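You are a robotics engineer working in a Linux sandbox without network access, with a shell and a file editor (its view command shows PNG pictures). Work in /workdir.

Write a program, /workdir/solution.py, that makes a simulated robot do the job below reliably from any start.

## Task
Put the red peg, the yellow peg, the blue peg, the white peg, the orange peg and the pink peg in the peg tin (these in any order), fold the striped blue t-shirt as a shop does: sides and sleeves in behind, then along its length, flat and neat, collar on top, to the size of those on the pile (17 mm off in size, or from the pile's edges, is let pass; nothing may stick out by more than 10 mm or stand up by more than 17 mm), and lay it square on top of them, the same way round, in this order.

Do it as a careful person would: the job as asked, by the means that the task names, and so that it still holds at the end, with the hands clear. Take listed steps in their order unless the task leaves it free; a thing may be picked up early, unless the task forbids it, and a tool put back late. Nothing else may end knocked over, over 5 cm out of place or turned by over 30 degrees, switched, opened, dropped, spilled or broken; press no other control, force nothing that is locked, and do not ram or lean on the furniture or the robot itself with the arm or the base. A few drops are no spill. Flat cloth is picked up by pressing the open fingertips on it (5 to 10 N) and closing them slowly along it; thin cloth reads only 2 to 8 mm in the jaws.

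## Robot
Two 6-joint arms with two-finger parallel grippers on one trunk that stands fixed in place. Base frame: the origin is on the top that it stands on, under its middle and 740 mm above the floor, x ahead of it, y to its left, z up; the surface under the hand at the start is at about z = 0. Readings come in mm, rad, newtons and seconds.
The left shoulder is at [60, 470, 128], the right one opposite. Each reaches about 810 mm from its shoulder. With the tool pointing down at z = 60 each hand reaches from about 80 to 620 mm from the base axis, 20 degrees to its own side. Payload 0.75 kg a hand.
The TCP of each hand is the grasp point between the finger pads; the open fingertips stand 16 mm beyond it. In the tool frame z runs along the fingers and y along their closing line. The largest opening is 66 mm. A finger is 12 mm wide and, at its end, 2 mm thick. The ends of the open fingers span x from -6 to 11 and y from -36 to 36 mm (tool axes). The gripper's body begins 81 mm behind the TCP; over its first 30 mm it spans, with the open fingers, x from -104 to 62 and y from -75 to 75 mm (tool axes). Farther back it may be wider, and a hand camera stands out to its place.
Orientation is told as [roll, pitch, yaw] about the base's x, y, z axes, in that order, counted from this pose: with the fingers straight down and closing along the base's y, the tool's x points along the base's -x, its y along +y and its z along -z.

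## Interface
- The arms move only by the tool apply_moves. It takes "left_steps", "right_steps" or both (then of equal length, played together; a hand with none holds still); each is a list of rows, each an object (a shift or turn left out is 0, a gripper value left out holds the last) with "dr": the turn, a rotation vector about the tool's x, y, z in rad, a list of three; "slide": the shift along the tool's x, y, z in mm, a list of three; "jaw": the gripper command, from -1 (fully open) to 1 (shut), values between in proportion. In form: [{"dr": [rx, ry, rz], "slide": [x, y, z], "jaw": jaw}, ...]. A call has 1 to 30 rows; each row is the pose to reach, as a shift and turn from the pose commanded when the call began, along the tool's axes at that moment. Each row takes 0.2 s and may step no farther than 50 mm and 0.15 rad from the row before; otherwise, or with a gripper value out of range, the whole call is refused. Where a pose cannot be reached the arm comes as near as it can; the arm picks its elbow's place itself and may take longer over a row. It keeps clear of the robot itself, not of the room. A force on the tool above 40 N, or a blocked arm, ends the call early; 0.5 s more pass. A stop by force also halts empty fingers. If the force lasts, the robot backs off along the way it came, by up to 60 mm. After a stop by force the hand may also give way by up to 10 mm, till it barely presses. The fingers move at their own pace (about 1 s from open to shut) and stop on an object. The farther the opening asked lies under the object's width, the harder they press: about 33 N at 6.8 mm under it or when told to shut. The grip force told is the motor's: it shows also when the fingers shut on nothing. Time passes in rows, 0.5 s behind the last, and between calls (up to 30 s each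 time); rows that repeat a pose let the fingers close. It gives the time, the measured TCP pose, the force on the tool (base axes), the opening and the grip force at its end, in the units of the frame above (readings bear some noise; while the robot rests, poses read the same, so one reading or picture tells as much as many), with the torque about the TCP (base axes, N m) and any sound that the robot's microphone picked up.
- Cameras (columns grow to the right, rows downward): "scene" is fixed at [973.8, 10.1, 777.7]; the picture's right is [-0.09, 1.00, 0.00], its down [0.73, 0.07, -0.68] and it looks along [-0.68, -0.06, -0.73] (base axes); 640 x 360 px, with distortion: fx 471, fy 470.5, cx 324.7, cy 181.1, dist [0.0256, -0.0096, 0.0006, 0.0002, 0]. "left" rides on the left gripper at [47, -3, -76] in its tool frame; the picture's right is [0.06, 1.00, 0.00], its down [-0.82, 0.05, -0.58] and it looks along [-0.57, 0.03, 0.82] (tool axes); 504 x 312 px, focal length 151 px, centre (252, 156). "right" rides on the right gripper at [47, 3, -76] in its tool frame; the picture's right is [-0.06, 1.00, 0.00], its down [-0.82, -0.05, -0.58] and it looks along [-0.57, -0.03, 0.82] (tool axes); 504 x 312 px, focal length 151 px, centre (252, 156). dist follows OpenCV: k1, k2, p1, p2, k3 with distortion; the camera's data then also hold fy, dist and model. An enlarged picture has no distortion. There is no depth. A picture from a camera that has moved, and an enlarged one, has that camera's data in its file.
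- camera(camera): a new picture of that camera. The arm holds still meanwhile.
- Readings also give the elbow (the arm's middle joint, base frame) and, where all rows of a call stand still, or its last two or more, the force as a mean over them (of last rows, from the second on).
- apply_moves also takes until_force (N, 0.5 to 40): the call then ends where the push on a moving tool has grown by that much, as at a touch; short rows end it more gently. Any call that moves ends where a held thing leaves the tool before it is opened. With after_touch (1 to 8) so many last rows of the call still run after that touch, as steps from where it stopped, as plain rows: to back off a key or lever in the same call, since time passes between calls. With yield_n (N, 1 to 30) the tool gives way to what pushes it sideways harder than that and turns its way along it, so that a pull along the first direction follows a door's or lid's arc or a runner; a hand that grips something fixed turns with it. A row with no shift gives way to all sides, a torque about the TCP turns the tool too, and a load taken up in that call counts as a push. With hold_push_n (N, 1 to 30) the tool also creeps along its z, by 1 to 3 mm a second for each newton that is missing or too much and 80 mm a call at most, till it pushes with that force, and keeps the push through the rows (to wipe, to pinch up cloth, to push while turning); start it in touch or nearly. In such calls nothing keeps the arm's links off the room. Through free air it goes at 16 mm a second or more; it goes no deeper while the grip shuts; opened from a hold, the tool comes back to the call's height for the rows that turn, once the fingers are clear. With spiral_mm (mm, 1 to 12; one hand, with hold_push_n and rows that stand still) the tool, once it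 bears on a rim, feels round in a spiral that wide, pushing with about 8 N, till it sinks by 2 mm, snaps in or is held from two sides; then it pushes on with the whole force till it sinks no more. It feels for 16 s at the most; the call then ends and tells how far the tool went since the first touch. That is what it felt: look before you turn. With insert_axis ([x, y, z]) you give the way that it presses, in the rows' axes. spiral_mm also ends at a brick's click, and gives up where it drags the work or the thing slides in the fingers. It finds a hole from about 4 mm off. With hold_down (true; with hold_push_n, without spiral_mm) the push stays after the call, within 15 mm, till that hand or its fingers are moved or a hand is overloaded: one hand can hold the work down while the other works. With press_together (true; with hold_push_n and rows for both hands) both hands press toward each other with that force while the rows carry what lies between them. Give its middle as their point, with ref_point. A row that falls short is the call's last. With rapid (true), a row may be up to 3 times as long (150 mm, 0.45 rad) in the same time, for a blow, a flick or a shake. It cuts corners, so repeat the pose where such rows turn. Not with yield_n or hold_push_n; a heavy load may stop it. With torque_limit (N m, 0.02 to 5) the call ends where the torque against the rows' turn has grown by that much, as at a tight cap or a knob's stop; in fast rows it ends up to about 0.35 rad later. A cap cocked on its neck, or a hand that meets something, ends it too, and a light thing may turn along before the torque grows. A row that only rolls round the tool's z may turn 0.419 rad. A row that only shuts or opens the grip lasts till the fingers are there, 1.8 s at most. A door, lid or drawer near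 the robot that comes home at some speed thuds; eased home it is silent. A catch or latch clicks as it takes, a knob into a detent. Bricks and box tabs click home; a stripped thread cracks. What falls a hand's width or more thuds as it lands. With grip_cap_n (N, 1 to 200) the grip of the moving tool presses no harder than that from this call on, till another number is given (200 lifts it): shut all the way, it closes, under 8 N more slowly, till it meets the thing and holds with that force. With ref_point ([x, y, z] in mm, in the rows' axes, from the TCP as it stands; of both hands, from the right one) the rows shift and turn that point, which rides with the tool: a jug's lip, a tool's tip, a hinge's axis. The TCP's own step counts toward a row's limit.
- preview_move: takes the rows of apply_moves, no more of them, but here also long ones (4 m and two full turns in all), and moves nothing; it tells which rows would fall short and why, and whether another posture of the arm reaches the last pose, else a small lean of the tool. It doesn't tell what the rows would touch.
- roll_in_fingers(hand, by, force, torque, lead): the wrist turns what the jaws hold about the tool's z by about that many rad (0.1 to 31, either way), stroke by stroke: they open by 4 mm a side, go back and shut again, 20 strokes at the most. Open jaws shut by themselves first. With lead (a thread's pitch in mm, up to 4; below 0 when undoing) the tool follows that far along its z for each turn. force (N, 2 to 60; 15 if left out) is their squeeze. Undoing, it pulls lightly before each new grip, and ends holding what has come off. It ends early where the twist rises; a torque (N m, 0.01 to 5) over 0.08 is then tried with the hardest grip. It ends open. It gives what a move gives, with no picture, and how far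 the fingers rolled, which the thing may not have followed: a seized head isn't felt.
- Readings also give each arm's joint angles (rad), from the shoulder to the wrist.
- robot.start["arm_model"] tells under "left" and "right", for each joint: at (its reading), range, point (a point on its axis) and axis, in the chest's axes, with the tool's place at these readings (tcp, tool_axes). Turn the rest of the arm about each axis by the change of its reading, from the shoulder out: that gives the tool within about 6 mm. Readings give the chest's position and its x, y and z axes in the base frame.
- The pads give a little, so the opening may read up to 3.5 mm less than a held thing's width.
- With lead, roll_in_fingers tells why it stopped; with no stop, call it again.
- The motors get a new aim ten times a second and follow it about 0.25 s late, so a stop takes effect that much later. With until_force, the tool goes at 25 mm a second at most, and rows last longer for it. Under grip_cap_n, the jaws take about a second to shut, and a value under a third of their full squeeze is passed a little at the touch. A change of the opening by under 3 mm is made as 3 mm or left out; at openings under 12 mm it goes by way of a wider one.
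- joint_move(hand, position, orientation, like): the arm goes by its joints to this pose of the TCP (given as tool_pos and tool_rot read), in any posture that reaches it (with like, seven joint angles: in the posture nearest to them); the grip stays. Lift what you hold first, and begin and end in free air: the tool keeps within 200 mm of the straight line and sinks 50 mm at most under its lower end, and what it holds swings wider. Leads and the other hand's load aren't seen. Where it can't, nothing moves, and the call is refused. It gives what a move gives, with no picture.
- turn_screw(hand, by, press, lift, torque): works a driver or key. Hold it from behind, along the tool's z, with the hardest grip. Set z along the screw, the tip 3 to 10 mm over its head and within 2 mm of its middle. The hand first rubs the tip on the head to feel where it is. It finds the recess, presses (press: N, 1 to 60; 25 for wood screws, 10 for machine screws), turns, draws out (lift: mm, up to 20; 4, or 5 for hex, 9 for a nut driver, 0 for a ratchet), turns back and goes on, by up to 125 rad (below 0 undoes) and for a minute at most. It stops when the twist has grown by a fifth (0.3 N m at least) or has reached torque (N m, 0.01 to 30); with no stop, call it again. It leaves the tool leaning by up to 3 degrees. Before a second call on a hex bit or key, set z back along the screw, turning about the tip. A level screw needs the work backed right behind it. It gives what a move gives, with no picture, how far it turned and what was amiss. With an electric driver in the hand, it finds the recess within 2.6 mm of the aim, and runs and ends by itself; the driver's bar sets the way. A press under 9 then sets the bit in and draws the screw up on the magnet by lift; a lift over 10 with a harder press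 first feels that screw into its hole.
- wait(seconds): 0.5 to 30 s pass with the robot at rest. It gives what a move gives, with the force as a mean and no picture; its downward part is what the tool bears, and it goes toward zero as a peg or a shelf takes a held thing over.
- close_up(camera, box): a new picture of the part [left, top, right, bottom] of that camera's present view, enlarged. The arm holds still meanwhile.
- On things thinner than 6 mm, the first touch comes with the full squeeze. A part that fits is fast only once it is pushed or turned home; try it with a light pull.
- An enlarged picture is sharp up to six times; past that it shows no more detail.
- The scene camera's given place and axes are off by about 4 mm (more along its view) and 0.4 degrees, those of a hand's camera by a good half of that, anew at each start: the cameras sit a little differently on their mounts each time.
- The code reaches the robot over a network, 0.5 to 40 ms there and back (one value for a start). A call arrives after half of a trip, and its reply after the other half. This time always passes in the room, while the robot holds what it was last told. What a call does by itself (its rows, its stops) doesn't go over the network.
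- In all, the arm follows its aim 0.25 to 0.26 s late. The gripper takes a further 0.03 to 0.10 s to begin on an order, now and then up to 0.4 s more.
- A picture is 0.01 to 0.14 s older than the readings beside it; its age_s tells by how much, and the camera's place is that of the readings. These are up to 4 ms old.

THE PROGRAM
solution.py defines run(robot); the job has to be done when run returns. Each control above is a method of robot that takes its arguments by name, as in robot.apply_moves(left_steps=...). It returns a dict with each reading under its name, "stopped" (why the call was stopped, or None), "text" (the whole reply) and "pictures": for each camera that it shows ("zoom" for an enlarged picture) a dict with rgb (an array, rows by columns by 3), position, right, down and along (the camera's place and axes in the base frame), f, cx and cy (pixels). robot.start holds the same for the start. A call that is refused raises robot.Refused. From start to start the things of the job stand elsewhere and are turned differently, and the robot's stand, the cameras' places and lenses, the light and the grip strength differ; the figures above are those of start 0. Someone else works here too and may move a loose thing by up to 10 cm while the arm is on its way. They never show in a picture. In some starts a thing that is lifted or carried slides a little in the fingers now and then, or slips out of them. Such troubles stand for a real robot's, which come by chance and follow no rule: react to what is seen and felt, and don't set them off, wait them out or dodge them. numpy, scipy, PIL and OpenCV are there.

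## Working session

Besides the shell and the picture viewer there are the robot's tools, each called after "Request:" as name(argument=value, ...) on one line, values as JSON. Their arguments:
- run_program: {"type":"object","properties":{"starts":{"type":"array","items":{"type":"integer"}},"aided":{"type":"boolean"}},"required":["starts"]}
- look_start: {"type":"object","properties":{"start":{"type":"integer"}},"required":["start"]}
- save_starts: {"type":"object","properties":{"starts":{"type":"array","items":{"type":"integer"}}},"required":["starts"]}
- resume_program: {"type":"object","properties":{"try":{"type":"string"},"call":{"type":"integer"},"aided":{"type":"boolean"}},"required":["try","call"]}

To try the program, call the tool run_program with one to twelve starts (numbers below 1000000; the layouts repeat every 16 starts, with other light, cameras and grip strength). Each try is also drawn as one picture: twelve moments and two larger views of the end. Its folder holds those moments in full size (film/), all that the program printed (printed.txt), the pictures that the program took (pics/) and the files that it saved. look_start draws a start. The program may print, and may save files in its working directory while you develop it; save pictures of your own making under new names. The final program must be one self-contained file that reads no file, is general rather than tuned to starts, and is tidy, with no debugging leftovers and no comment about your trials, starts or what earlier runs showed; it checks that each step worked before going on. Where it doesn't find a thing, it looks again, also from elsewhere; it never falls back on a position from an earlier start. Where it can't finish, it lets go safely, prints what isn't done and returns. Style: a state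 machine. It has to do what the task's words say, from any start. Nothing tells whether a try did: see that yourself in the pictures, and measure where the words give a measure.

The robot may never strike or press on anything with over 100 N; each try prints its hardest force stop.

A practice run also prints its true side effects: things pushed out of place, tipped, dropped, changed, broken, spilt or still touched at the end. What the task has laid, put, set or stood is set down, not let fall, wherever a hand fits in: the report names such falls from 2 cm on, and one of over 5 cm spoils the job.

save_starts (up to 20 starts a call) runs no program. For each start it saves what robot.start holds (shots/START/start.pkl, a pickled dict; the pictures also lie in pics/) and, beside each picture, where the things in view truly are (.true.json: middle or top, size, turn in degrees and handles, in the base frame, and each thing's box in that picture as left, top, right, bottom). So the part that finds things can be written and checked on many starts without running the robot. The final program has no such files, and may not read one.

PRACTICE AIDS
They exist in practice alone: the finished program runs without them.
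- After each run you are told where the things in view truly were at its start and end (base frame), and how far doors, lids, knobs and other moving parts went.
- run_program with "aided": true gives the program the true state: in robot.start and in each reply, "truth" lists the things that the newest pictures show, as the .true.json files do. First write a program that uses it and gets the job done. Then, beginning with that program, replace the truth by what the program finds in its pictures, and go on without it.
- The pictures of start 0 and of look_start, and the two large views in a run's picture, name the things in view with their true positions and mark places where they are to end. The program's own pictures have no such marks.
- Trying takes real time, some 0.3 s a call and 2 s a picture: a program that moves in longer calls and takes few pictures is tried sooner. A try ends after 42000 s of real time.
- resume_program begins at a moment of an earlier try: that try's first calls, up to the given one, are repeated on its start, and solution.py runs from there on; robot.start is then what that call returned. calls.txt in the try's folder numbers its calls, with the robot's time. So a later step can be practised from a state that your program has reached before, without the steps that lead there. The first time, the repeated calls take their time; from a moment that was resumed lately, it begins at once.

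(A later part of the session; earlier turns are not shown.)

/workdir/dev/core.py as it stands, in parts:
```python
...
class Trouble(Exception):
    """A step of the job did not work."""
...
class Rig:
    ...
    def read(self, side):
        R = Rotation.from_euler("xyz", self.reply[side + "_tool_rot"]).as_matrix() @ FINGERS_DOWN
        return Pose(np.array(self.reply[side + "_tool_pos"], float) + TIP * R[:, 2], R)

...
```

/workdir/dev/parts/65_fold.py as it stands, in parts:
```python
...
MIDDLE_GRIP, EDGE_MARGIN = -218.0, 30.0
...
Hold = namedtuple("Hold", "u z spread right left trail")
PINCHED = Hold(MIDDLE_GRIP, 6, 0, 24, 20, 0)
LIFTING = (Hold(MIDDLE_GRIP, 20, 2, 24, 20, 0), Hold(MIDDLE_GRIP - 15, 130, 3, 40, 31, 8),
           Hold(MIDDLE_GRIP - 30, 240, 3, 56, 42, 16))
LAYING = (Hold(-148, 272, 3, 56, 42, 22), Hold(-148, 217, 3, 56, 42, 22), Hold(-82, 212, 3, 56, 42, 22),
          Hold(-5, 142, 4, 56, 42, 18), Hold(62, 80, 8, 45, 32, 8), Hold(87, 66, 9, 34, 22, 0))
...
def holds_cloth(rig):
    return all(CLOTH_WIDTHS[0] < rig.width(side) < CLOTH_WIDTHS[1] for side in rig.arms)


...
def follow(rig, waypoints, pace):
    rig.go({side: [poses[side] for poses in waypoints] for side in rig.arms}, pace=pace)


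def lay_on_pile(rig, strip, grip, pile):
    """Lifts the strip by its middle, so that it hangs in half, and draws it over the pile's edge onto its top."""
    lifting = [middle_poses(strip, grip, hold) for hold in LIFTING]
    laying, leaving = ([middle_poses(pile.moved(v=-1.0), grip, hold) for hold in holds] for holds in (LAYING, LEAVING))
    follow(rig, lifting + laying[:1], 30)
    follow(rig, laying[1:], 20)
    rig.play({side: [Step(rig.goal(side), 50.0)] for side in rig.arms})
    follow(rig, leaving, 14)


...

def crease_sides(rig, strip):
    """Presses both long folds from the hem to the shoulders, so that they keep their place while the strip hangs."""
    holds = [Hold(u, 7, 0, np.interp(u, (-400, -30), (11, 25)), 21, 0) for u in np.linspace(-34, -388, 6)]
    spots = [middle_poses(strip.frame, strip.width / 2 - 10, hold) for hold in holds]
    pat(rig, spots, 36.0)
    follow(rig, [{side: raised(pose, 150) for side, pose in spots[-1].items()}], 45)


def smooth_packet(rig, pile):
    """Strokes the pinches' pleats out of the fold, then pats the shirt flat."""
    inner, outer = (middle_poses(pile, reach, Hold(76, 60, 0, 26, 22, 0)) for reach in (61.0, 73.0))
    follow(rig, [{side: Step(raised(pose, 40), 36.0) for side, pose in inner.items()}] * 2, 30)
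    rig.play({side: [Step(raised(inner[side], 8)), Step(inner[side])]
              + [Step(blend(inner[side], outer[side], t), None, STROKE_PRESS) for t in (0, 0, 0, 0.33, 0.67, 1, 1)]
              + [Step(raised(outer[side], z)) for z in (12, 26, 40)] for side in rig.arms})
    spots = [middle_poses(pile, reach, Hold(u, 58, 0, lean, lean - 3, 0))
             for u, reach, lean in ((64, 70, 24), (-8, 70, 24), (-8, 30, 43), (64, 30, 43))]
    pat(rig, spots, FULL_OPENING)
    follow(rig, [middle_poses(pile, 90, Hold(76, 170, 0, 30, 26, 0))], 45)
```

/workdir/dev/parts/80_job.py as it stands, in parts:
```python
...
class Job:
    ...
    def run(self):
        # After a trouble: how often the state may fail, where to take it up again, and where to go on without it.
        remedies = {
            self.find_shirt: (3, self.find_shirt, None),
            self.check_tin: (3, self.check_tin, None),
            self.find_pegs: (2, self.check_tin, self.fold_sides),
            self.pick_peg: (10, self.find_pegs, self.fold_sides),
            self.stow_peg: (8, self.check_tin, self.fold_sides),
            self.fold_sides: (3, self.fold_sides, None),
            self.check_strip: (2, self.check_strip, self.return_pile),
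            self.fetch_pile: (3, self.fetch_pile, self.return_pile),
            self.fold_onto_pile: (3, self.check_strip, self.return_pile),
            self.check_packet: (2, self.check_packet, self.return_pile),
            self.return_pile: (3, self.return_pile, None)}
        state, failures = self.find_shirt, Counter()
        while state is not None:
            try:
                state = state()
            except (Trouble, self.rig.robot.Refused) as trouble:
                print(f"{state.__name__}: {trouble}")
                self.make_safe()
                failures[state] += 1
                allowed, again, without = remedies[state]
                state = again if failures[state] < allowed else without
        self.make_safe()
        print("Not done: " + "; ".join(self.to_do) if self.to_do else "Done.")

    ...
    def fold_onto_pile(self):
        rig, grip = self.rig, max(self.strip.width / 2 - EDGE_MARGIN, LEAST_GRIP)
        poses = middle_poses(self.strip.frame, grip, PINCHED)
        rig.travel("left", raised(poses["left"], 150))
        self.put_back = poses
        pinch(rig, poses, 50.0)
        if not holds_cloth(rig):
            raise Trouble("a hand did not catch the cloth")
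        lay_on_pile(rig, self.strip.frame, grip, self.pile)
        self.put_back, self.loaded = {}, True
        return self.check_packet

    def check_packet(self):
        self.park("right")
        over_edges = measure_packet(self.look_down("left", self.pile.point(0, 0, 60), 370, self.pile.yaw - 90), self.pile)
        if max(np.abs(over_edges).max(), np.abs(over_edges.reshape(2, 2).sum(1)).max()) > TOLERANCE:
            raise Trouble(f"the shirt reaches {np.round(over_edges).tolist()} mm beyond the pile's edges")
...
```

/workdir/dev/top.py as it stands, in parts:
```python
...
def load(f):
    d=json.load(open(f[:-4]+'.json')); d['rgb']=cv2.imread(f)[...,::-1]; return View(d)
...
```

```bash
cd /workdir/dev; cat parts/55_pile.py parts/60_strip.py; cat build.py; cat dry.py; cat harness.py
```

```text
# ---------------------------------------------------------------- sliding the pile

# Only the left hand reaches the pile and it takes two to lay the shirt on it, so the pile is pushed
# nearer and then back. Ahead of the two fingertips it runs like a cart. Points are complex numbers here.
Stroke = namedtuple("Stroke", "way length curvature")
TIGHTEST_CURVE, GYRATION, RUN_UP, PUSH_HEIGHT = 1 / 280, 100.0, 33.0, 10.5
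MOST_LEAN, SAFE_LEAN = 48.0, 32.0
SLACK = (12.0, 12.0, 5.0)       # how near to a goal is near enough: in x, in y and in degrees
BASE, BASE_CLEARANCE = complex(*SHOULDERS["left"][:2]), 133.0
PILE_CORNERS = np.array([complex(u * PILE_LENGTH, v * PILE_WIDTH) / 2 for u in (-1, 1) for v in (-1, 1)])


def flat(point):
    return complex(point[0], point[1])


def course(centre, facing, stroke, count):
    """The pile's centres and facings along a stroke; the fingertips' places and headings, with a run-up."""
    run = np.linspace(0, stroke.length, count)
    bend, way = run * stroke.curvature, np.exp(1j * np.radians(stroke.way))
    centres = centre + facing * way * run * np.sinc(bend / (2 * np.pi)) * np.exp(0.5j * bend)
    facings = facing * np.exp(1j * bend)
    behind = (PILE_WIDTH if stroke.way % 180 else PILE_LENGTH) / 2 - 1.0
    tips = centres - facings * way * (behind + 1j * GYRATION ** 2 * stroke.curvature)
    return centres, facings, np.r_[tips[0] - RUN_UP * facing * way, tips], np.r_[facing, facings] * way


def overreach(tips, aheads, lean):
    """By how much the pushing arm is stretched too far, and by how much wrist and hand are too near its base."""
    sine, cosine = np.sin(np.radians(lean)), np.cos(np.radians(lean))
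    wrist, hand = (np.abs(tips - back * sine * aheads - BASE) for back in (HAND, 100.0))
    stretch = np.hypot(wrist, PUSH_HEIGHT + HAND * cosine - SHOULDERS["left"][2])
    return stretch - MOST_STRETCH, np.r_[180 - wrist, 176 + lean / 2 - hand]


def gaps_to_base(centres, facings):
    """How far the pile's outline is from the axis of the arm's base."""
    base = (BASE - centres) / facings
    return np.hypot(np.maximum(np.abs(base.real) - PILE_LENGTH / 2, 0), np.maximum(np.abs(base.imag) - PILE_WIDTH / 2, 0))


def plan_strokes(pile, goal, kerb, loaded):
    """The strokes that bring the pile near enough to a goal, keeping it left of y = kerb."""
    def faults(x, ways):
        centre, facing, found = flat(pile.origin), flat(pile.u), []
        for way, length, curve in zip(ways, x[::2], x[1::2]):
            centres, facings, tips, aheads = course(centre, facing, Stroke(way, length, curve * TIGHTEST_CURVE), 7)
            far, near = overreach(tips, aheads, 0.0 if way == 180 and not loaded else SAFE_LEAN)
            corners = (centres[1:, None] + facings[1:, None] * PILE_CORNERS).ravel()
            excess = np.r_[far + 4, near + 4, BASE_CLEARANCE - gaps_to_base(centres[1:], facings[1:]), kerb - corners.imag]
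            found += [np.maximum(excess, 0) / 4, [0.7 * curve, length / 400]]
            centre, facing = centres[-1], facings[-1]
        miss = centre - flat(goal.origin)
        return np.concatenate(found + [np.array([miss.real, miss.imag, np.angle(facing / flat(goal.u), True)]) / SLACK])

    side = 90 if goal.origin[1] > pile.origin[1] else -90
    plans = [(np.sum(faults([], ()) ** 2), [])]
    for along in (0, 180):
        for ways in ((side,), (along,), (side, side), (side, along), (along, side), (side, along, side),
                     (along, side, along), (along, side, side), (side, side, along)):
            fit = least_squares(faults, [100.0, 0.0] * len(ways), x_scale=[100.0, 1.0] * len(ways), args=(ways,),
                                bounds=([10.0, -1.0] * len(ways), [450.0, 1.0] * len(ways)), max_nfev=30)
            plans.append((2 * fit.cost + 1.5 * len(ways), [Stroke(way, length, curve * TIGHTEST_CURVE)
                                                           for way, length, curve in zip(ways, fit.x[::2], fit.x[1::2])]))
    return min(plans, key=lambda plan: plan[0])[1]


def push_pile(rig, pile, stroke):
    """Pushes the lowest shirt of the pile through a stroke; gives where the pile should then be."""
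    centres, facings, tips, aheads = course(flat(pile.origin), flat(pile.u), stroke, int(stroke.length / 16) + 2)
    lean = next((lean for lean in np.arange(MOST_LEAN, 0, -2.0) if overreach(tips, aheads, lean)[0].max() < 0), 0.0)
    if overreach(tips, aheads, lean)[1].max() > 0:
        lean = min(lean, SAFE_LEAN)
    for spin, lean in ((0.0, lean), (180.0, min(lean, SAFE_LEAN))):
        height = 7.0 + (PUSH_HEIGHT - 7.0) * lean / MOST_LEAN
        poses = [Pose(np.array([tip.real, tip.imag, height]), attitude(way + spin, lean, way))
                 for tip, way in zip(tips, np.angle(aheads, True))]
        if max(rig.arms["left"].wrist(pose)[1] for pose in poses) < MOST_ROLL:
            break
    clear = Pose(poses[-1].p - 0.7 * RUN_UP * heading(np.angle(aheads[-1], True)) + 4 * UP, poses[-1].R)
    rig.travel("left", raised(poses[0], 130))
    rig.go({"left": [Step(raised(poses[0], 40), FULL_OPENING), raised(poses[0], 3), blend(*poses[:2], 0.5)]
            + poses[1:] + [poses[-1]] * 2 + [clear, raised(clear, 130)]}, pace=30)
    return Frame((centres[-1].real, centres[-1].imag), np.angle(facings[-1], True))


# ---------------------------------------------------------------- the folded shirt

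def overhead(views, sheet, classify):
    """What the views show on a sheet, each point from the camera most nearly above it."""
    best, steepest = None, np.zeros(sheet.u.shape)
    for view in views:
        seen, known = view.sample(classify(view.rgb), sheet.points)
        rays = view.position - sheet.points
        steepness = known * rays[..., 2] / np.linalg.norm(rays, axis=2)
        best = seen if best is None else np.where((steepness > steepest)[..., None], seen, best)
        steepest = np.maximum(steepness, steepest)
    return best, steepest > 0


def largest_blob(mask):
    count, labels, stats, _ = cv2.connectedComponentsWithStats(mask.astype(np.uint8))
    if count < 2:
        raise Trouble("the shirt is not where it was laid")
    contours, _ = cv2.findContours((labels == 1 + np.argmax(stats[1:, 4])).astype(np.uint8),
                                   cv2.RETR_EXTERNAL, cv2.CHAIN_APPROX_NONE)
    return cv2.fillPoly(np.zeros(mask.shape, np.uint8), contours, 1) > 0


def extents(blob, values):
    """The least and the greatest value in each row of a blob."""
    return np.where(blob, values, np.inf).min(1), np.where(blob, values, -np.inf).max(1)


Strip = namedtuple("Strip", "frame length width")


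def measure_strip(views, frame):
    """The shirt with its sides folded in: its frame and its size."""
    for _ in range(2):
        sheet = Sheet(frame, (-490, 35), (-160, 160), 1.0, 9.0)
        seen, known = overhead(views, sheet, blue_and_wood)
        blob = largest_blob(known & (seen[..., 1] < 0.5))
        u = sheet.u[:, 0]
        right, left = extents(blob, sheet.v)
        rows = (u > -385) & (u < -40) & blob.any(1)
        if rows.sum() < 200:
            raise Trouble("the shirt does not lie at full length")
        slope, middle = np.polyfit(u[rows], (left[rows] + right[rows]) / 2, 1)
        if abs(slope) > 0.3 or abs(middle - 218 * slope) > 70:
            raise Trouble("the shirt is not where it was laid")
        neck, hem = (np.median(ends[np.abs(sheet.v[0] - middle - slope * end) < 25])
                     for ends, end in zip(extents(blob.T, sheet.u.T), (-435, 0)))
        if not np.isfinite(hem - neck):
            raise Trouble("the shirt does not lie straight")
        shift = (neck + 435 + hem) / 2
        frame = frame.moved(shift, middle + slope * shift, np.degrees(np.arctan(slope)))
    rows = (u > -385) & (u < -8)
    return Strip(frame, hem - neck, float(np.median((left - right)[rows])))


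def measure_packet(view, pile):
    """How far the folded shirt reaches beyond the pile's edges: at the collar, the fold, the right and the left."""
    plan = Plan(view, Sheet(pile, (-170, 170), (-150, 150), 1.0, 56.0))
    blue = plan.where("cloth") & ~plan.where("cream")
    last_stripe = plan.grown(blue, STRIPE_WIDTH + 4) & plan.where("cream") & (plan.sheet.u > 60)
    blob = largest_blob(sum(plan.blobs(blue | last_stripe, 2000, np.inf, 25.0, 7.0), np.zeros(blue.shape)))
    u, v = plan.sheet.u[blob], plan.sheet.v[blob]
    return np.array([-u.min(), u.max(), -v.min(), v.max()]) - np.repeat([PILE_LENGTH, PILE_WIDTH], 2) / 2
import glob,sys
src=''.join(open(f).read() for f in sorted(glob.glob('/workdir/dev/parts/*.py')))
open('/workdir/dev/core.py','w').write(src)
if len(sys.argv)>1:
    extra=''.join('\n\n'+open('/workdir/dev/'+f).read() for f in sys.argv[1:] if f!='final')
    open('/workdir/solution.py','w').write(src+extra)
"""dry.py start [start...] : runs solution.py against a kinematic stand-in to catch crashes and reach trouble"""
import sys,os,pickle,runpy,tempfile,json,numpy as np,copy
from scipy.spatial.transform import Rotation as Ro
sys.path.insert(0,'/workdir/dev'); import core
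FD=np.diag([-1.,1,-1]); SH={'left':np.array([60,470,128.]),'right':np.array([60,-470,128.])}
class Fake:
    class Refused(Exception): pass
    def __init__(s,n):
        s.start=pickle.load(open(f'/workdir/shots/{n%16}/start.pkl','rb')); s.t=0; s.calls=0; s.pics=0
        s.P={h:(np.array(s.start[h+'_tool_pos'],float),Ro.from_euler('xyz',s.start[h+'_tool_rot']).as_matrix()@FD) for h in SH}; s.w={h:66. for h in SH}
        import glob
        tj=json.load(open(glob.glob(f'/workdir/shots/{n%16}/pics/*scene.true.json')[0])); s.truth=tj if isinstance(tj,list) else next(v for v in tj.values() if isinstance(v,list))
        s.start['truth']=s.truth
    def rep(s):
        s.calls+=1; r={'stopped':None,'text':'','clock':round(s.t,1),'pictures':{},'truth':s.truth}
        for h,(p,R) in s.P.items():
            A=core.Arm(h); q=core.Pose(p+16*R[:,2],R); p,R=A.bent(q,A.sag(q)); p=p-16*R[:,2]
            r[h+'_tool_pos']=p.tolist(); r[h+'_tool_rot']=Ro.from_matrix(R@FD).as_euler('xyz').tolist(); r[h+'_contact_force']=[0,0,0]; r[h+'_gripper_width']=max(s.w[h],4.5); r[h+'_gripper_force']=0
        return r
    def chk(s,h,p,R):
        w=p-200*R[:,2]; d=np.linalg.norm(w-SH[h])
        if d>600: print('  REACH',s.calls,h,p.round(),round(d))
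        b,r=core.Arm(h).wrist(core.Pose(p+16*R[:,2],R))
        if b>2.17 or r>3.0: print('  WRIST',s.calls,h,p.round(),round(b,2),round(r,2))
        low=min((p+R@[x,y,-81])[2] for x in(-104,62) for y in(-75,75))
        if low<0: print('  BODY LOW',s.calls,h,p.round(),round(low))
    def apply_moves(s,left_steps=None,right_steps=None,**k):
        n=0
        for h,st in(('left',left_steps),('right',right_steps)):
            if not st: continue
            assert 1<=len(st)<=30; n=len(st); p0,R0=s.P[h]; lp,lR=p0,R0
            for r in st:
                p=p0+R0@np.array(r.get('slide',[0,0,0])); R=R0@Ro.from_rotvec(r.get('dr',[0,0,0])).as_matrix()
                assert np.linalg.norm(p-lp)<=50 and Ro.from_matrix(R@lR.T).magnitude()<=.15
                s.chk(h,p,R); lp,lR=p,R
                if 'jaw' in r: s.w[h]=33*(1-r['jaw'])
            s.P[h]=(lp,lR)
        s.t+=.2*n+.5; return s.rep()
    def joint_move(s,hand,position,orientation,like=None):
        s.P[hand]=(np.array(position),Ro.from_euler('xyz',orientation).as_matrix()@FD); s.chk(hand,*s.P[hand]); s.t+=2; return s.rep()
    def wait(s,seconds): s.t+=seconds; return s.rep()
    def camera(s,camera): r=s.rep(); s.pics+=1; r['pictures']={camera:s.start['pictures'][camera]}; return r
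    def close_up(s,camera,box): r=s.rep(); s.pics+=1; r['pictures']={'zoom':s.start['pictures'][camera]}; return r
for n in map(int,sys.argv[1:]):
    d=tempfile.mkdtemp(suffix=f'_start{n}'); os.chdir(d); f=Fake(n)
    runpy.run_path('/workdir/solution.py')['run'](f); print(n,'ok',f.calls,'calls',round(f.t),'s',f.pics,'pics',d)
import os,pickle,time,re,sys
sys.path.insert(0,'/workdir/dev')
from core import *
PAST_FINGERS=past_fingers(66)
np.set_printoptions(precision=1,suppress=True,linewidth=200)
T0=time.time()
def number(): return int(re.search(r'start(\d+)',os.getcwd()).group(1))
def log(*a):
    with open('log.txt','a') as f: print(*a,file=f)
def state(rig,tag,sides=('left','right')):
    for s in sides:
        p=rig.pose(s);g=rig.goal(s)
        log(f"{tag} t={rig.reply['clock']} rt={time.time()-T0:.0f} {s[0]} p={p.p} e={p.p-g.p} er={np.degrees(turn_between(g.R,p.R))} F={np.array(rig.reply[s+'_contact_force'])} w={rig.width(s)}")
def snap(rig,c=(340,100,60),half=380,tag=''):
    v=View(rig.cam); uv=v.project(np.array(c,float)); d=(np.array(c)-v.position)@v.axes[:,2]
    w=min(half*v.focal[0]/d,320);h=w*9/16
    u=np.clip(uv[0],w,640-w); vv=np.clip(uv[1],h,360-h)
    r=rig.robot.close_up(camera='scene',box=[int(u-w),int(vv-h),int(u+w),int(vv+h)])
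    truth(r,tag)
def truth(r,tag=''):
    for t in r.get('truth') or []:
        if 'striped' in t['name']: log('  T',tag,'top',t['top_z'],'open',t['lies_open'],'own',np.array(t['own_corners']).astype(int).tolist(),'neck',t['neck'],'c',t['centre'],'cor',np.array(t['corners'])[:,:2].astype(int).tolist(),{k:v for k,v in t.items() if k not in('name','box','centre','top_z','lies_open','own_corners','neck','corners')} or '')
def setup(robot):
    rig=Rig(robot); rig.cam=robot.start['pictures']['scene']; fn=f'/workdir/dev/cache/{number()%16}.pkl'
    if os.path.exists(fn):
        (o,y),vals=pickle.load(open(fn,'rb')); shirt=Frame(o,y)
        for a,v in zip(rig.arms.values(),vals): a.offsets,a.shift,a.mount=v
    else:
        park(rig); v=rig.picture('scene'); f,sc=find_open_shirt(v); f=frame_seen_from(f,v,register(v,*shirt_pattern(f))[0]); S=[]
        for s in rig.arms:
            S+=sight_shirt(rig,s,f); rig.jump(s,PARKED[s])
        shirt,m=calibrate(rig,S,f); log('cal',len(S),np.array(m),shirt.origin,shirt.yaw)
        pickle.dump(((shirt.origin,shirt.yaw),[(a.offsets,a.shift,a.mount) for a in rig.arms.values()]),open(fn,'wb'))
    for a in rig.arms.values(): log('  ',np.degrees(a.offsets),a.shift,a.mount[:3])
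    for s in rig.arms: rig.arms[s].goal=rig.pose(s)
    return rig,shirt
def keep(rig,name,extra=None):
    pickle.dump((rig.arms,rig.cam,extra),open(name+'.pkl','wb')); log('keep',name,'t',rig.reply['clock'])
def restore(robot,fn):
    rig=Rig(robot); rig.arms,rig.cam,extra=pickle.load(open(fn,'rb')); return rig,extra
def travel(rig,s,p): rig.travel(s,p)
def release(rig,sides,opening=66,dz=80):
    rig.play({s:[Step(rig.goal(s),opening)] for s in sides})
    rig.go({s:[raised(rig.goal(s),dz)] for s in sides},pace=20)
def park(rig):
    for s in rig.arms: travel(rig,s,PARKED[s])
def views(rig,poses,name=None):
    rig.go({s:[p,p] for s,p in poses.items()},pace=45)
    out=[]
    for s in poses:
        told=rig.picture(s); out.append(rig.arms[s].camera(rig.read(s),told))
    if name: pickle.dump(out,open(name+'.views','wb'))
    return out
import traceback
def guarded(f):
    def run(robot):
        try: f(robot)
        except Exception as e:
            log(traceback.format_exc()); print('EXC',repr(e)[:200])
    return run
def alltruth(rig,tag=''):
    r=rig.robot.camera(camera='scene')
    for t in r['truth']:
        if 'folded' in t['name']: log('  P',tag,t['name'],t['centre'],t['yaw'])
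    truth(r,tag)
def things(rig,*cams):
    out={}
    for c in cams:
        for t in rig.robot.camera(camera=c)['truth']: out[t['name']]=t
    return out
def shot(rig,side,pose,name):
    travel(rig,side,pose); r=rig.robot.camera(camera=side); v=rig.arms[side].camera(rig.read(side),View(r['pictures'][side]))
    pickle.dump((v,r.get('truth')),open(name+'.shot','wb')); return v,{t['name']:t for t in r.get('truth') or []}

DRY=os.getcwd().startswith('/tmp/tmp')
def zoomed(rig,side,frame,hu,hv,z):
    v=rig.look(side); q=v.project(np.array([frame.point(a,b,z) for a in(-hu,hu) for b in(-hv,hv)]))
    box=np.r_[np.maximum(q.min(0),0),np.minimum(q.max(0),(504,312))]
    return v if DRY else rig.look(side,box)
def record(rig):
    """logs every picture as a pickled view, with the truth"""
    n=[0]; pic=rig.picture
    def picture(cam,box=None):
        v=pic(cam,box); w=rig.arms[cam].camera(rig.read(cam),v) if cam in rig.arms else v
        n[0]+=1; pickle.dump((w,cam,box,rig.pose(cam) if cam in rig.arms else None),open(f'v{n[0]:03d}.view','wb')); log('   view',n[0],cam,box); return v
    rig.picture=picture
def F(f): return f and f'({f.origin[0]:.0f},{f.origin[1]:.0f},{f.yaw:.0f})'
```

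```bash
cd /workdir/dev; cat sides.py; python3 sides.py p3 026_start3 026_start7 026_start5 026_start12 026_start9 026_start8; grep -h "foll" /workdir/runs/025_start3/log.txt | cut -c1-200 | tail -30; python3 - <<E
import json,glob
t=json.load(open(glob.glob('/workdir/shots/3/pics/*scene.true.json')[0]))
t=t if isinstance(t,list) else next(v for v in t.values() if isinstance(v,list))
for x in t:
    if 'shirt' in x['name']: print(x)
E
```

```text
"""sides.py name run... : packets from the side, drawn on the pile's middle plane with height lines at 42, 63, 80"""
import sys,pickle,glob,cv2,numpy as np,os
from core import *
ims=[]
for pat in sys.argv[2:]:
  for r in sorted(glob.glob('/workdir/runs/'+pat)):
    fn=f'{r}/{sys.argv[1]}.side'
    if not os.path.exists(fn): continue
    v,f=pickle.load(open(fn,'rb')); k=2.6
    z,u=np.meshgrid(np.arange(110,-20,-1/k),np.arange(-160,160,1/k),indexing='ij'); P=f.origin+u[...,None]*f.u+z[...,None]*UP-40*f.v
    im=v.sample(v.rgb,P)[0][...,::-1].copy()
    for h in (42,63,80): cv2.line(im,(0,int((110-h)*k)),(2000,int((110-h)*k)),(0,255,0),1)
    cv2.putText(im,r.split('start')[1],(3,14),0,.5,(0,0,255)); ims.append(im)
while len(ims)%2: ims.append(ims[0]*0)
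cv2.imwrite('m1.png',np.vstack([np.hstack(ims[i:i+2]) for i in range(0,len(ims),2)]))
    foll t=189.9 rt=1434 l p=[519.3 130.9  66.9] e=[ 1.   4.7 -0.1] er=[-0.2  0.5  0.1] F=[-12.7   6.8  -1.1] w=35.6
    foll t=189.9 rt=1434 r p=[520.9 -26.8  66.2] e=[ 0.8 -2.1 -0.8] er=[0.1 0.2 0. ] F=[-14.   -9.5  -0.3] w=35.8
    foll t=203.7 rt=1856 l p=[163.8 125.4 156.5] e=[-0.5  3.5 -0.5] er=[-0.2 -0.3  0.2] F=[ 1.5 -0.3 -4.8] w=35.6
    foll t=203.7 rt=1856 r p=[167.7 -30.6 158.1] e=[ 1.5 -1.6  1.1] er=[-0.2 -0.1 -0.1] F=[ 0.4 -1.2 -4.9] w=35.8
    foll t=255.3 rt=2405 l p=[127.1 305.  272.2] e=[-0.1 -2.8  0.2] er=[-0.2 -0.3 -0.1] F=[ 2.1 -2.5  2.6] w=6.7
    foll t=255.3 rt=2405 r p=[125.8 182.4 272.6] e=[ 1.  -1.5  0.6] er=[0.3 0.1 0.2] F=[ -3.  -14.   -5.2] w=6.6
    foll t=260.2 rt=2688 l p=[362.7 306.2  66.3] e=[ 0.5 -3.3  0.3] er=[-0.6  0.2  0.2] F=[-7.3  0.8  0.3] w=6.4
    foll t=260.2 rt=2688 r p=[358.5 178.6  72.5] e=[-1.3  5.1  6.5] er=[ 1.2 -0.2 -0. ] F=[1.9 2.8 3. ] w=6.4
    foll t=263.9 rt=2853 l p=[377.  331.1 151.9] e=[ 1.4 -1.1  1.9] er=[-0.1  0.3  0.2] F=[ 0.7 -0.8 -4.9] w=49.8
    foll t=263.9 rt=2853 r p=[372.1 153.  151.7] e=[-0.2  2.7  1.7] er=[ 0.5 -0.1  0. ] F=[ 7.  14.6 -1.7] w=49.7
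    foll t=265.2 rt=2859 l p=[352.3 302.3  98.5] e=[ 1.2 -1.5 -1.5] er=[-0.   0.3  0.5] F=[ 0.  -0.1  3. ] w=35.8
    foll t=265.2 rt=2859 r p=[349.8 185.  109.1] e=[0.9 3.3 9.1] er=[ 1.2 -0.3  0. ] F=[1.7 1.5 3.5] w=35.7
    foll t=269.4 rt=3061 l p=[341.  311.5 118.3] e=[ 1.7 -1.4  0.3] er=[-0.5  0.   0.3] F=[ 1.1  1.5 -6. ] w=65.9
    foll t=269.4 rt=3061 r p=[340.2 171.5 114.4] e=[ 3.5 -1.5 -3.6] er=[-0.5  0.3 -0. ] F=[ 2.3 -0.1 -5.1] w=65.7
    foll t=280.1 rt=3527 l p=[351.5 330.  171.6] e=[-0.1 -2.7  1.6] er=[-0.4  0.1  0. ] F=[-0.1 -1.2 -5.9] w=65.9
    foll t=280.1 rt=3527 r p=[351.1 156.3 173.6] e=[2.8 3.6 3.6] er=[ 0.8 -0.3 -0.2] F=[ 8.2 16.6  0.6] w=65.7
{'name': 'striped blue t-shirt', 'centre': [334.0, 200.0, 2.0], 'corners': [[565.0, 33.0, 2.0], [566.0, 366.0, 2.0], [219.0, 452.0, 3.0], [219.0, -52.0, 3.0]], 'top_z': 8.0, 'own_corners': [[565.0, 33.0, 2.0], [566.0, 366.0, 2.0], [219.0, 452.0, 3.0], [219.0, -52.0, 3.0]], 'lies_open': 1.0, 'neck': [131.0, 200.0, 2.0], 'box': [301, 115, 546, 289]}
```

View /workdir/dev/m1.png

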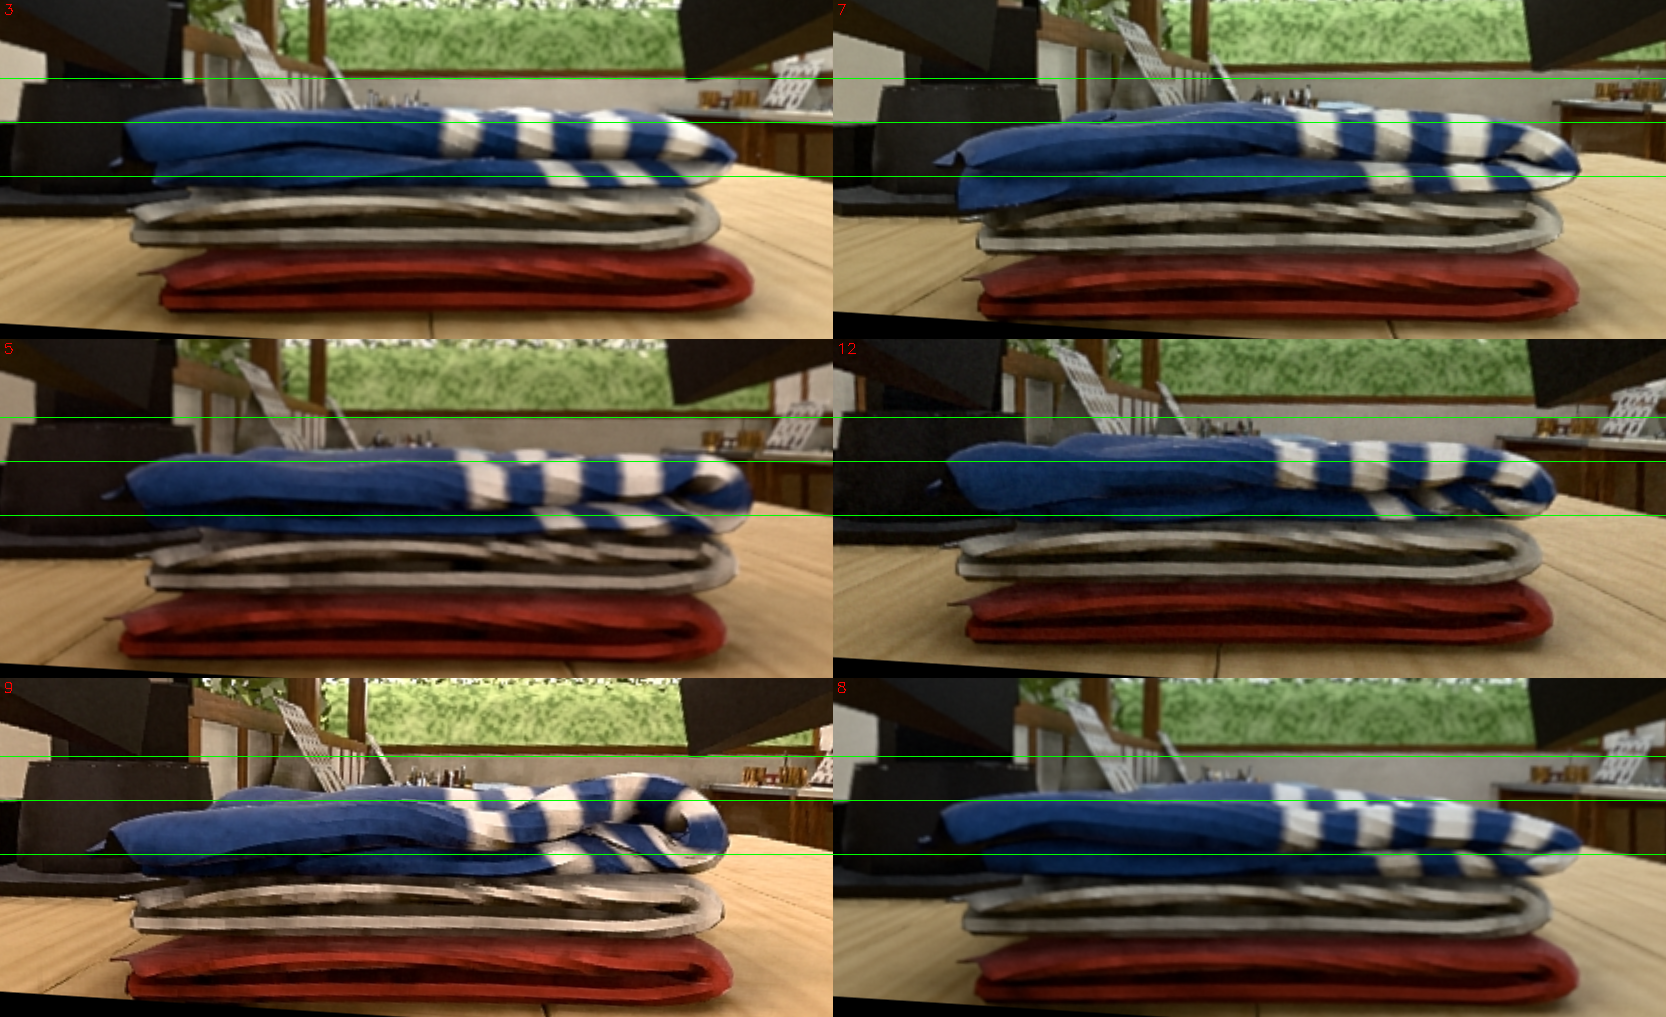

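```bash
cd /workdir/dev; cp -r parts parts_026; python3 - <<'E'
import re
p='parts/65_fold.py'; s=open(p).read()
a=s.index('LIFTING = ('); b=s.index('LAYING = (')
s=s[:a]+'''LIFTING = (Hold(MIDDLE_GRIP, 20, 2, 26, 21, 0), Hold(MIDDLE_GRIP - 8, 85, 3, 56, 42, -10),
           Hold(MIDDLE_GRIP - 22, 170, 3, 56, 42, -15), Hold(MIDDLE_GRIP - 30, 255, 3, 56, 42, -10))
'''+s[b:]
s=s.replace('''    follow(rig, lifting + laying[:1], 30)
    follow(rig, laying[1:], 20)
''','''    for stage in (lifting[:2], lifting[2:3], lifting[3:], laying[:1]):
        follow(rig, stage, 30)
        if not holds_cloth(rig):
            raise Trouble("the cloth slipped from a hand")
    follow(rig, laying[1:], 20)
''')
a=s.index('def crease_sides'); b=s.index('def smooth_packet')
s=s[:a]+s[b:]
open(p,'w').write(s)
p='parts/80_job.py'; s=open(p).read()
s=s.replace('''            self.check_packet: (2,''','''            self.smooth_shirt: (1, None, self.check_packet),
            self.check_packet: (2,''')
s=s.replace('''        self.put_back, self.loaded = {}, True
        return self.check_packet
''','''        self.put_back, self.loaded = {}, True
        return self.smooth_shirt

    def smooth_shirt(self):
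        smooth_packet(self.rig, self.pile)
        return self.check_packet
''')
s=s.replace("except (Trouble, self.rig.robot.Refused) as trouble:\n                print(f\"{state","except (Trouble, ValueError, self.rig.robot.Refused) as trouble:\n                print(f\"{state")
open(p,'w').write(s)
E
diff -r parts parts_026 | head -80; python3 build.py final; cat dry2.py | head -40; grep -h "foll" /workdir/runs/02[345]_start*/log.txt | awk '{print $NF}' | sed 's/w=//' | awk '$1<20' | sort -n | sed -n '1p;$p'
```

```text
diff -r parts/65_fold.py parts_026/65_fold.py
14,15c14,15
< LIFTING = (Hold(MIDDLE_GRIP, 20, 2, 26, 21, 0), Hold(MIDDLE_GRIP - 8, 85, 3, 56, 42, -10),
<            Hold(MIDDLE_GRIP - 22, 170, 3, 56, 42, -15), Hold(MIDDLE_GRIP - 30, 255, 3, 56, 42, -10))
---
> LIFTING = (Hold(MIDDLE_GRIP, 20, 2, 24, 20, 0), Hold(MIDDLE_GRIP - 15, 130, 3, 40, 31, 8),
>            Hold(MIDDLE_GRIP - 30, 240, 3, 56, 42, 16))
90,93c90
<     for stage in (lifting[:2], lifting[2:3], lifting[3:], laying[:1]):
<         follow(rig, stage, 30)
<         if not holds_cloth(rig):
<             raise Trouble("the cloth slipped from a hand")
---
>     follow(rig, lifting + laying[:1], 30)
106a104,111
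> 
> 
> def crease_sides(rig, strip):
>     """Presses both long folds from the hem to the shoulders, so that they keep their place while the strip hangs."""
>     holds = [Hold(u, 7, 0, np.interp(u, (-400, -30), (11, 25)), 21, 0) for u in np.linspace(-34, -388, 6)]
>     spots = [middle_poses(strip.frame, strip.width / 2 - 10, hold) for hold in holds]
>     pat(rig, spots, 36.0)
>     follow(rig, [{side: raised(pose, 150) for side, pose in spots[-1].items()}], 45)
diff -r parts/80_job.py parts_026/80_job.py
37d36
<             self.smooth_shirt: (1, None, self.check_packet),
44c43
<             except (Trouble, ValueError, self.rig.robot.Refused) as trouble:
---
>             except (Trouble, self.rig.robot.Refused) as trouble:
284,287d282
<         return self.smooth_shirt
< 
<     def smooth_shirt(self):
<         smooth_packet(self.rig, self.pile)
"""reach check of the cloth moves on every layout, with the truth for pictures"""
import sys,os,tempfile,pickle
sys.argv=sys.argv[:1]; exec(open('/workdir/dev/dry.py').read())
from core import *
H=[(391,589,-7),(316,586,30),(396,592,19),(387,627,31),(362,616,11),(351,577,-27),(388,586,-24),(480,472,7),(370,608,20),(419,562,33),(408,571,8),(309,608,-6),(354,540,16),(423,569,18),(449,590,2),(307,586,-11)]
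for n in range(16):
    f=Fake(n); job=Job(f); rig=job.rig
    job.shirt=Frame(*[(s.origin,s.yaw) for s in [Frame(*pickle.load(open(f'/workdir/dev/cache/{n}.pkl','rb'))[0])]][0])
    t=[t for t in f.truth if t['name']=='peg tin']; job.tin=Frame(t[0]['centre'],t[0]['yaw']+90) if t else Frame((200,-200),0)
    core.locate_open_shirt=lambda v:job.shirt; core.measure_strip=lambda v,p:Strip(p,430,176); core.measure_packet=lambda *a:np.zeros(4)
    job.pile=Frame(H[n],H[n][2]); job.sight_pile=lambda:None
    pp=core.pinch; core.pinch=lambda rig,P,o:(print('  ',n,{s:(p.p.round().tolist(),round(np.degrees(np.arccos(min(1,-p.R[2,2])))),round(bearing(p.R[:,1])-90)) for s,p in P.items()}) if o==40 else 0,pp(rig,P,o))
    st=job.fold_sides
    while st: st=st()
    core.pinch=pp; print(n,job.to_do,round(f.t),job.strip.frame.origin)
3.8
7.2
```

```bash
cd /workdir/dev; timeout 500 python3 dry2.py 2>&1 | grep -v "^   [0-9]" | tail -20; python3 -m pyflakes /workdir/solution.py 2>/dev/null; grep -n "^import\|^from" /workdir/solution.py; cp /workdir/solution.py /workdir/dev/sol_027.py
```

```text
0 ['put the pegs in the tin'] 110 [545.  40.   0.]
1 ['put the pegs in the tin'] 110 [545.  40.   0.]
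2 ['put the pegs in the tin'] 111 [545.  40.   0.]
3 ['put the pegs in the tin'] 118 [545.  40.   0.]
4 ['put the pegs in the tin'] 111 [545.  40.   0.]
5 ['put the pegs in the tin'] 102 [545.  40.   0.]
6 ['put the pegs in the tin'] 107 [545.  40.   0.]
7 ['put the pegs in the tin'] 109 [545.  40.   0.]
8 ['put the pegs in the tin'] 112 [545.  40.   0.]
9 ['put the pegs in the tin'] 117 [545.  40.   0.]
10 ['put the pegs in the tin'] 110 [545.  40.   0.]
11 ['put the pegs in the tin'] 108 [545.  40.   0.]
12 ['put the pegs in the tin'] 109 [545.  40.   0.]
13 ['put the pegs in the tin'] 116 [545.  40.   0.]
14 ['put the pegs in the tin'] 111 [545.  40.   0.]
15 ['put the pegs in the tin'] 108 [545.  40.   0.]
2:from collections import Counter, namedtuple
4:import cv2
5:import numpy as np
6:from scipy.optimize import least_squares
7:from scipy.spatial.transform import Rotation
```

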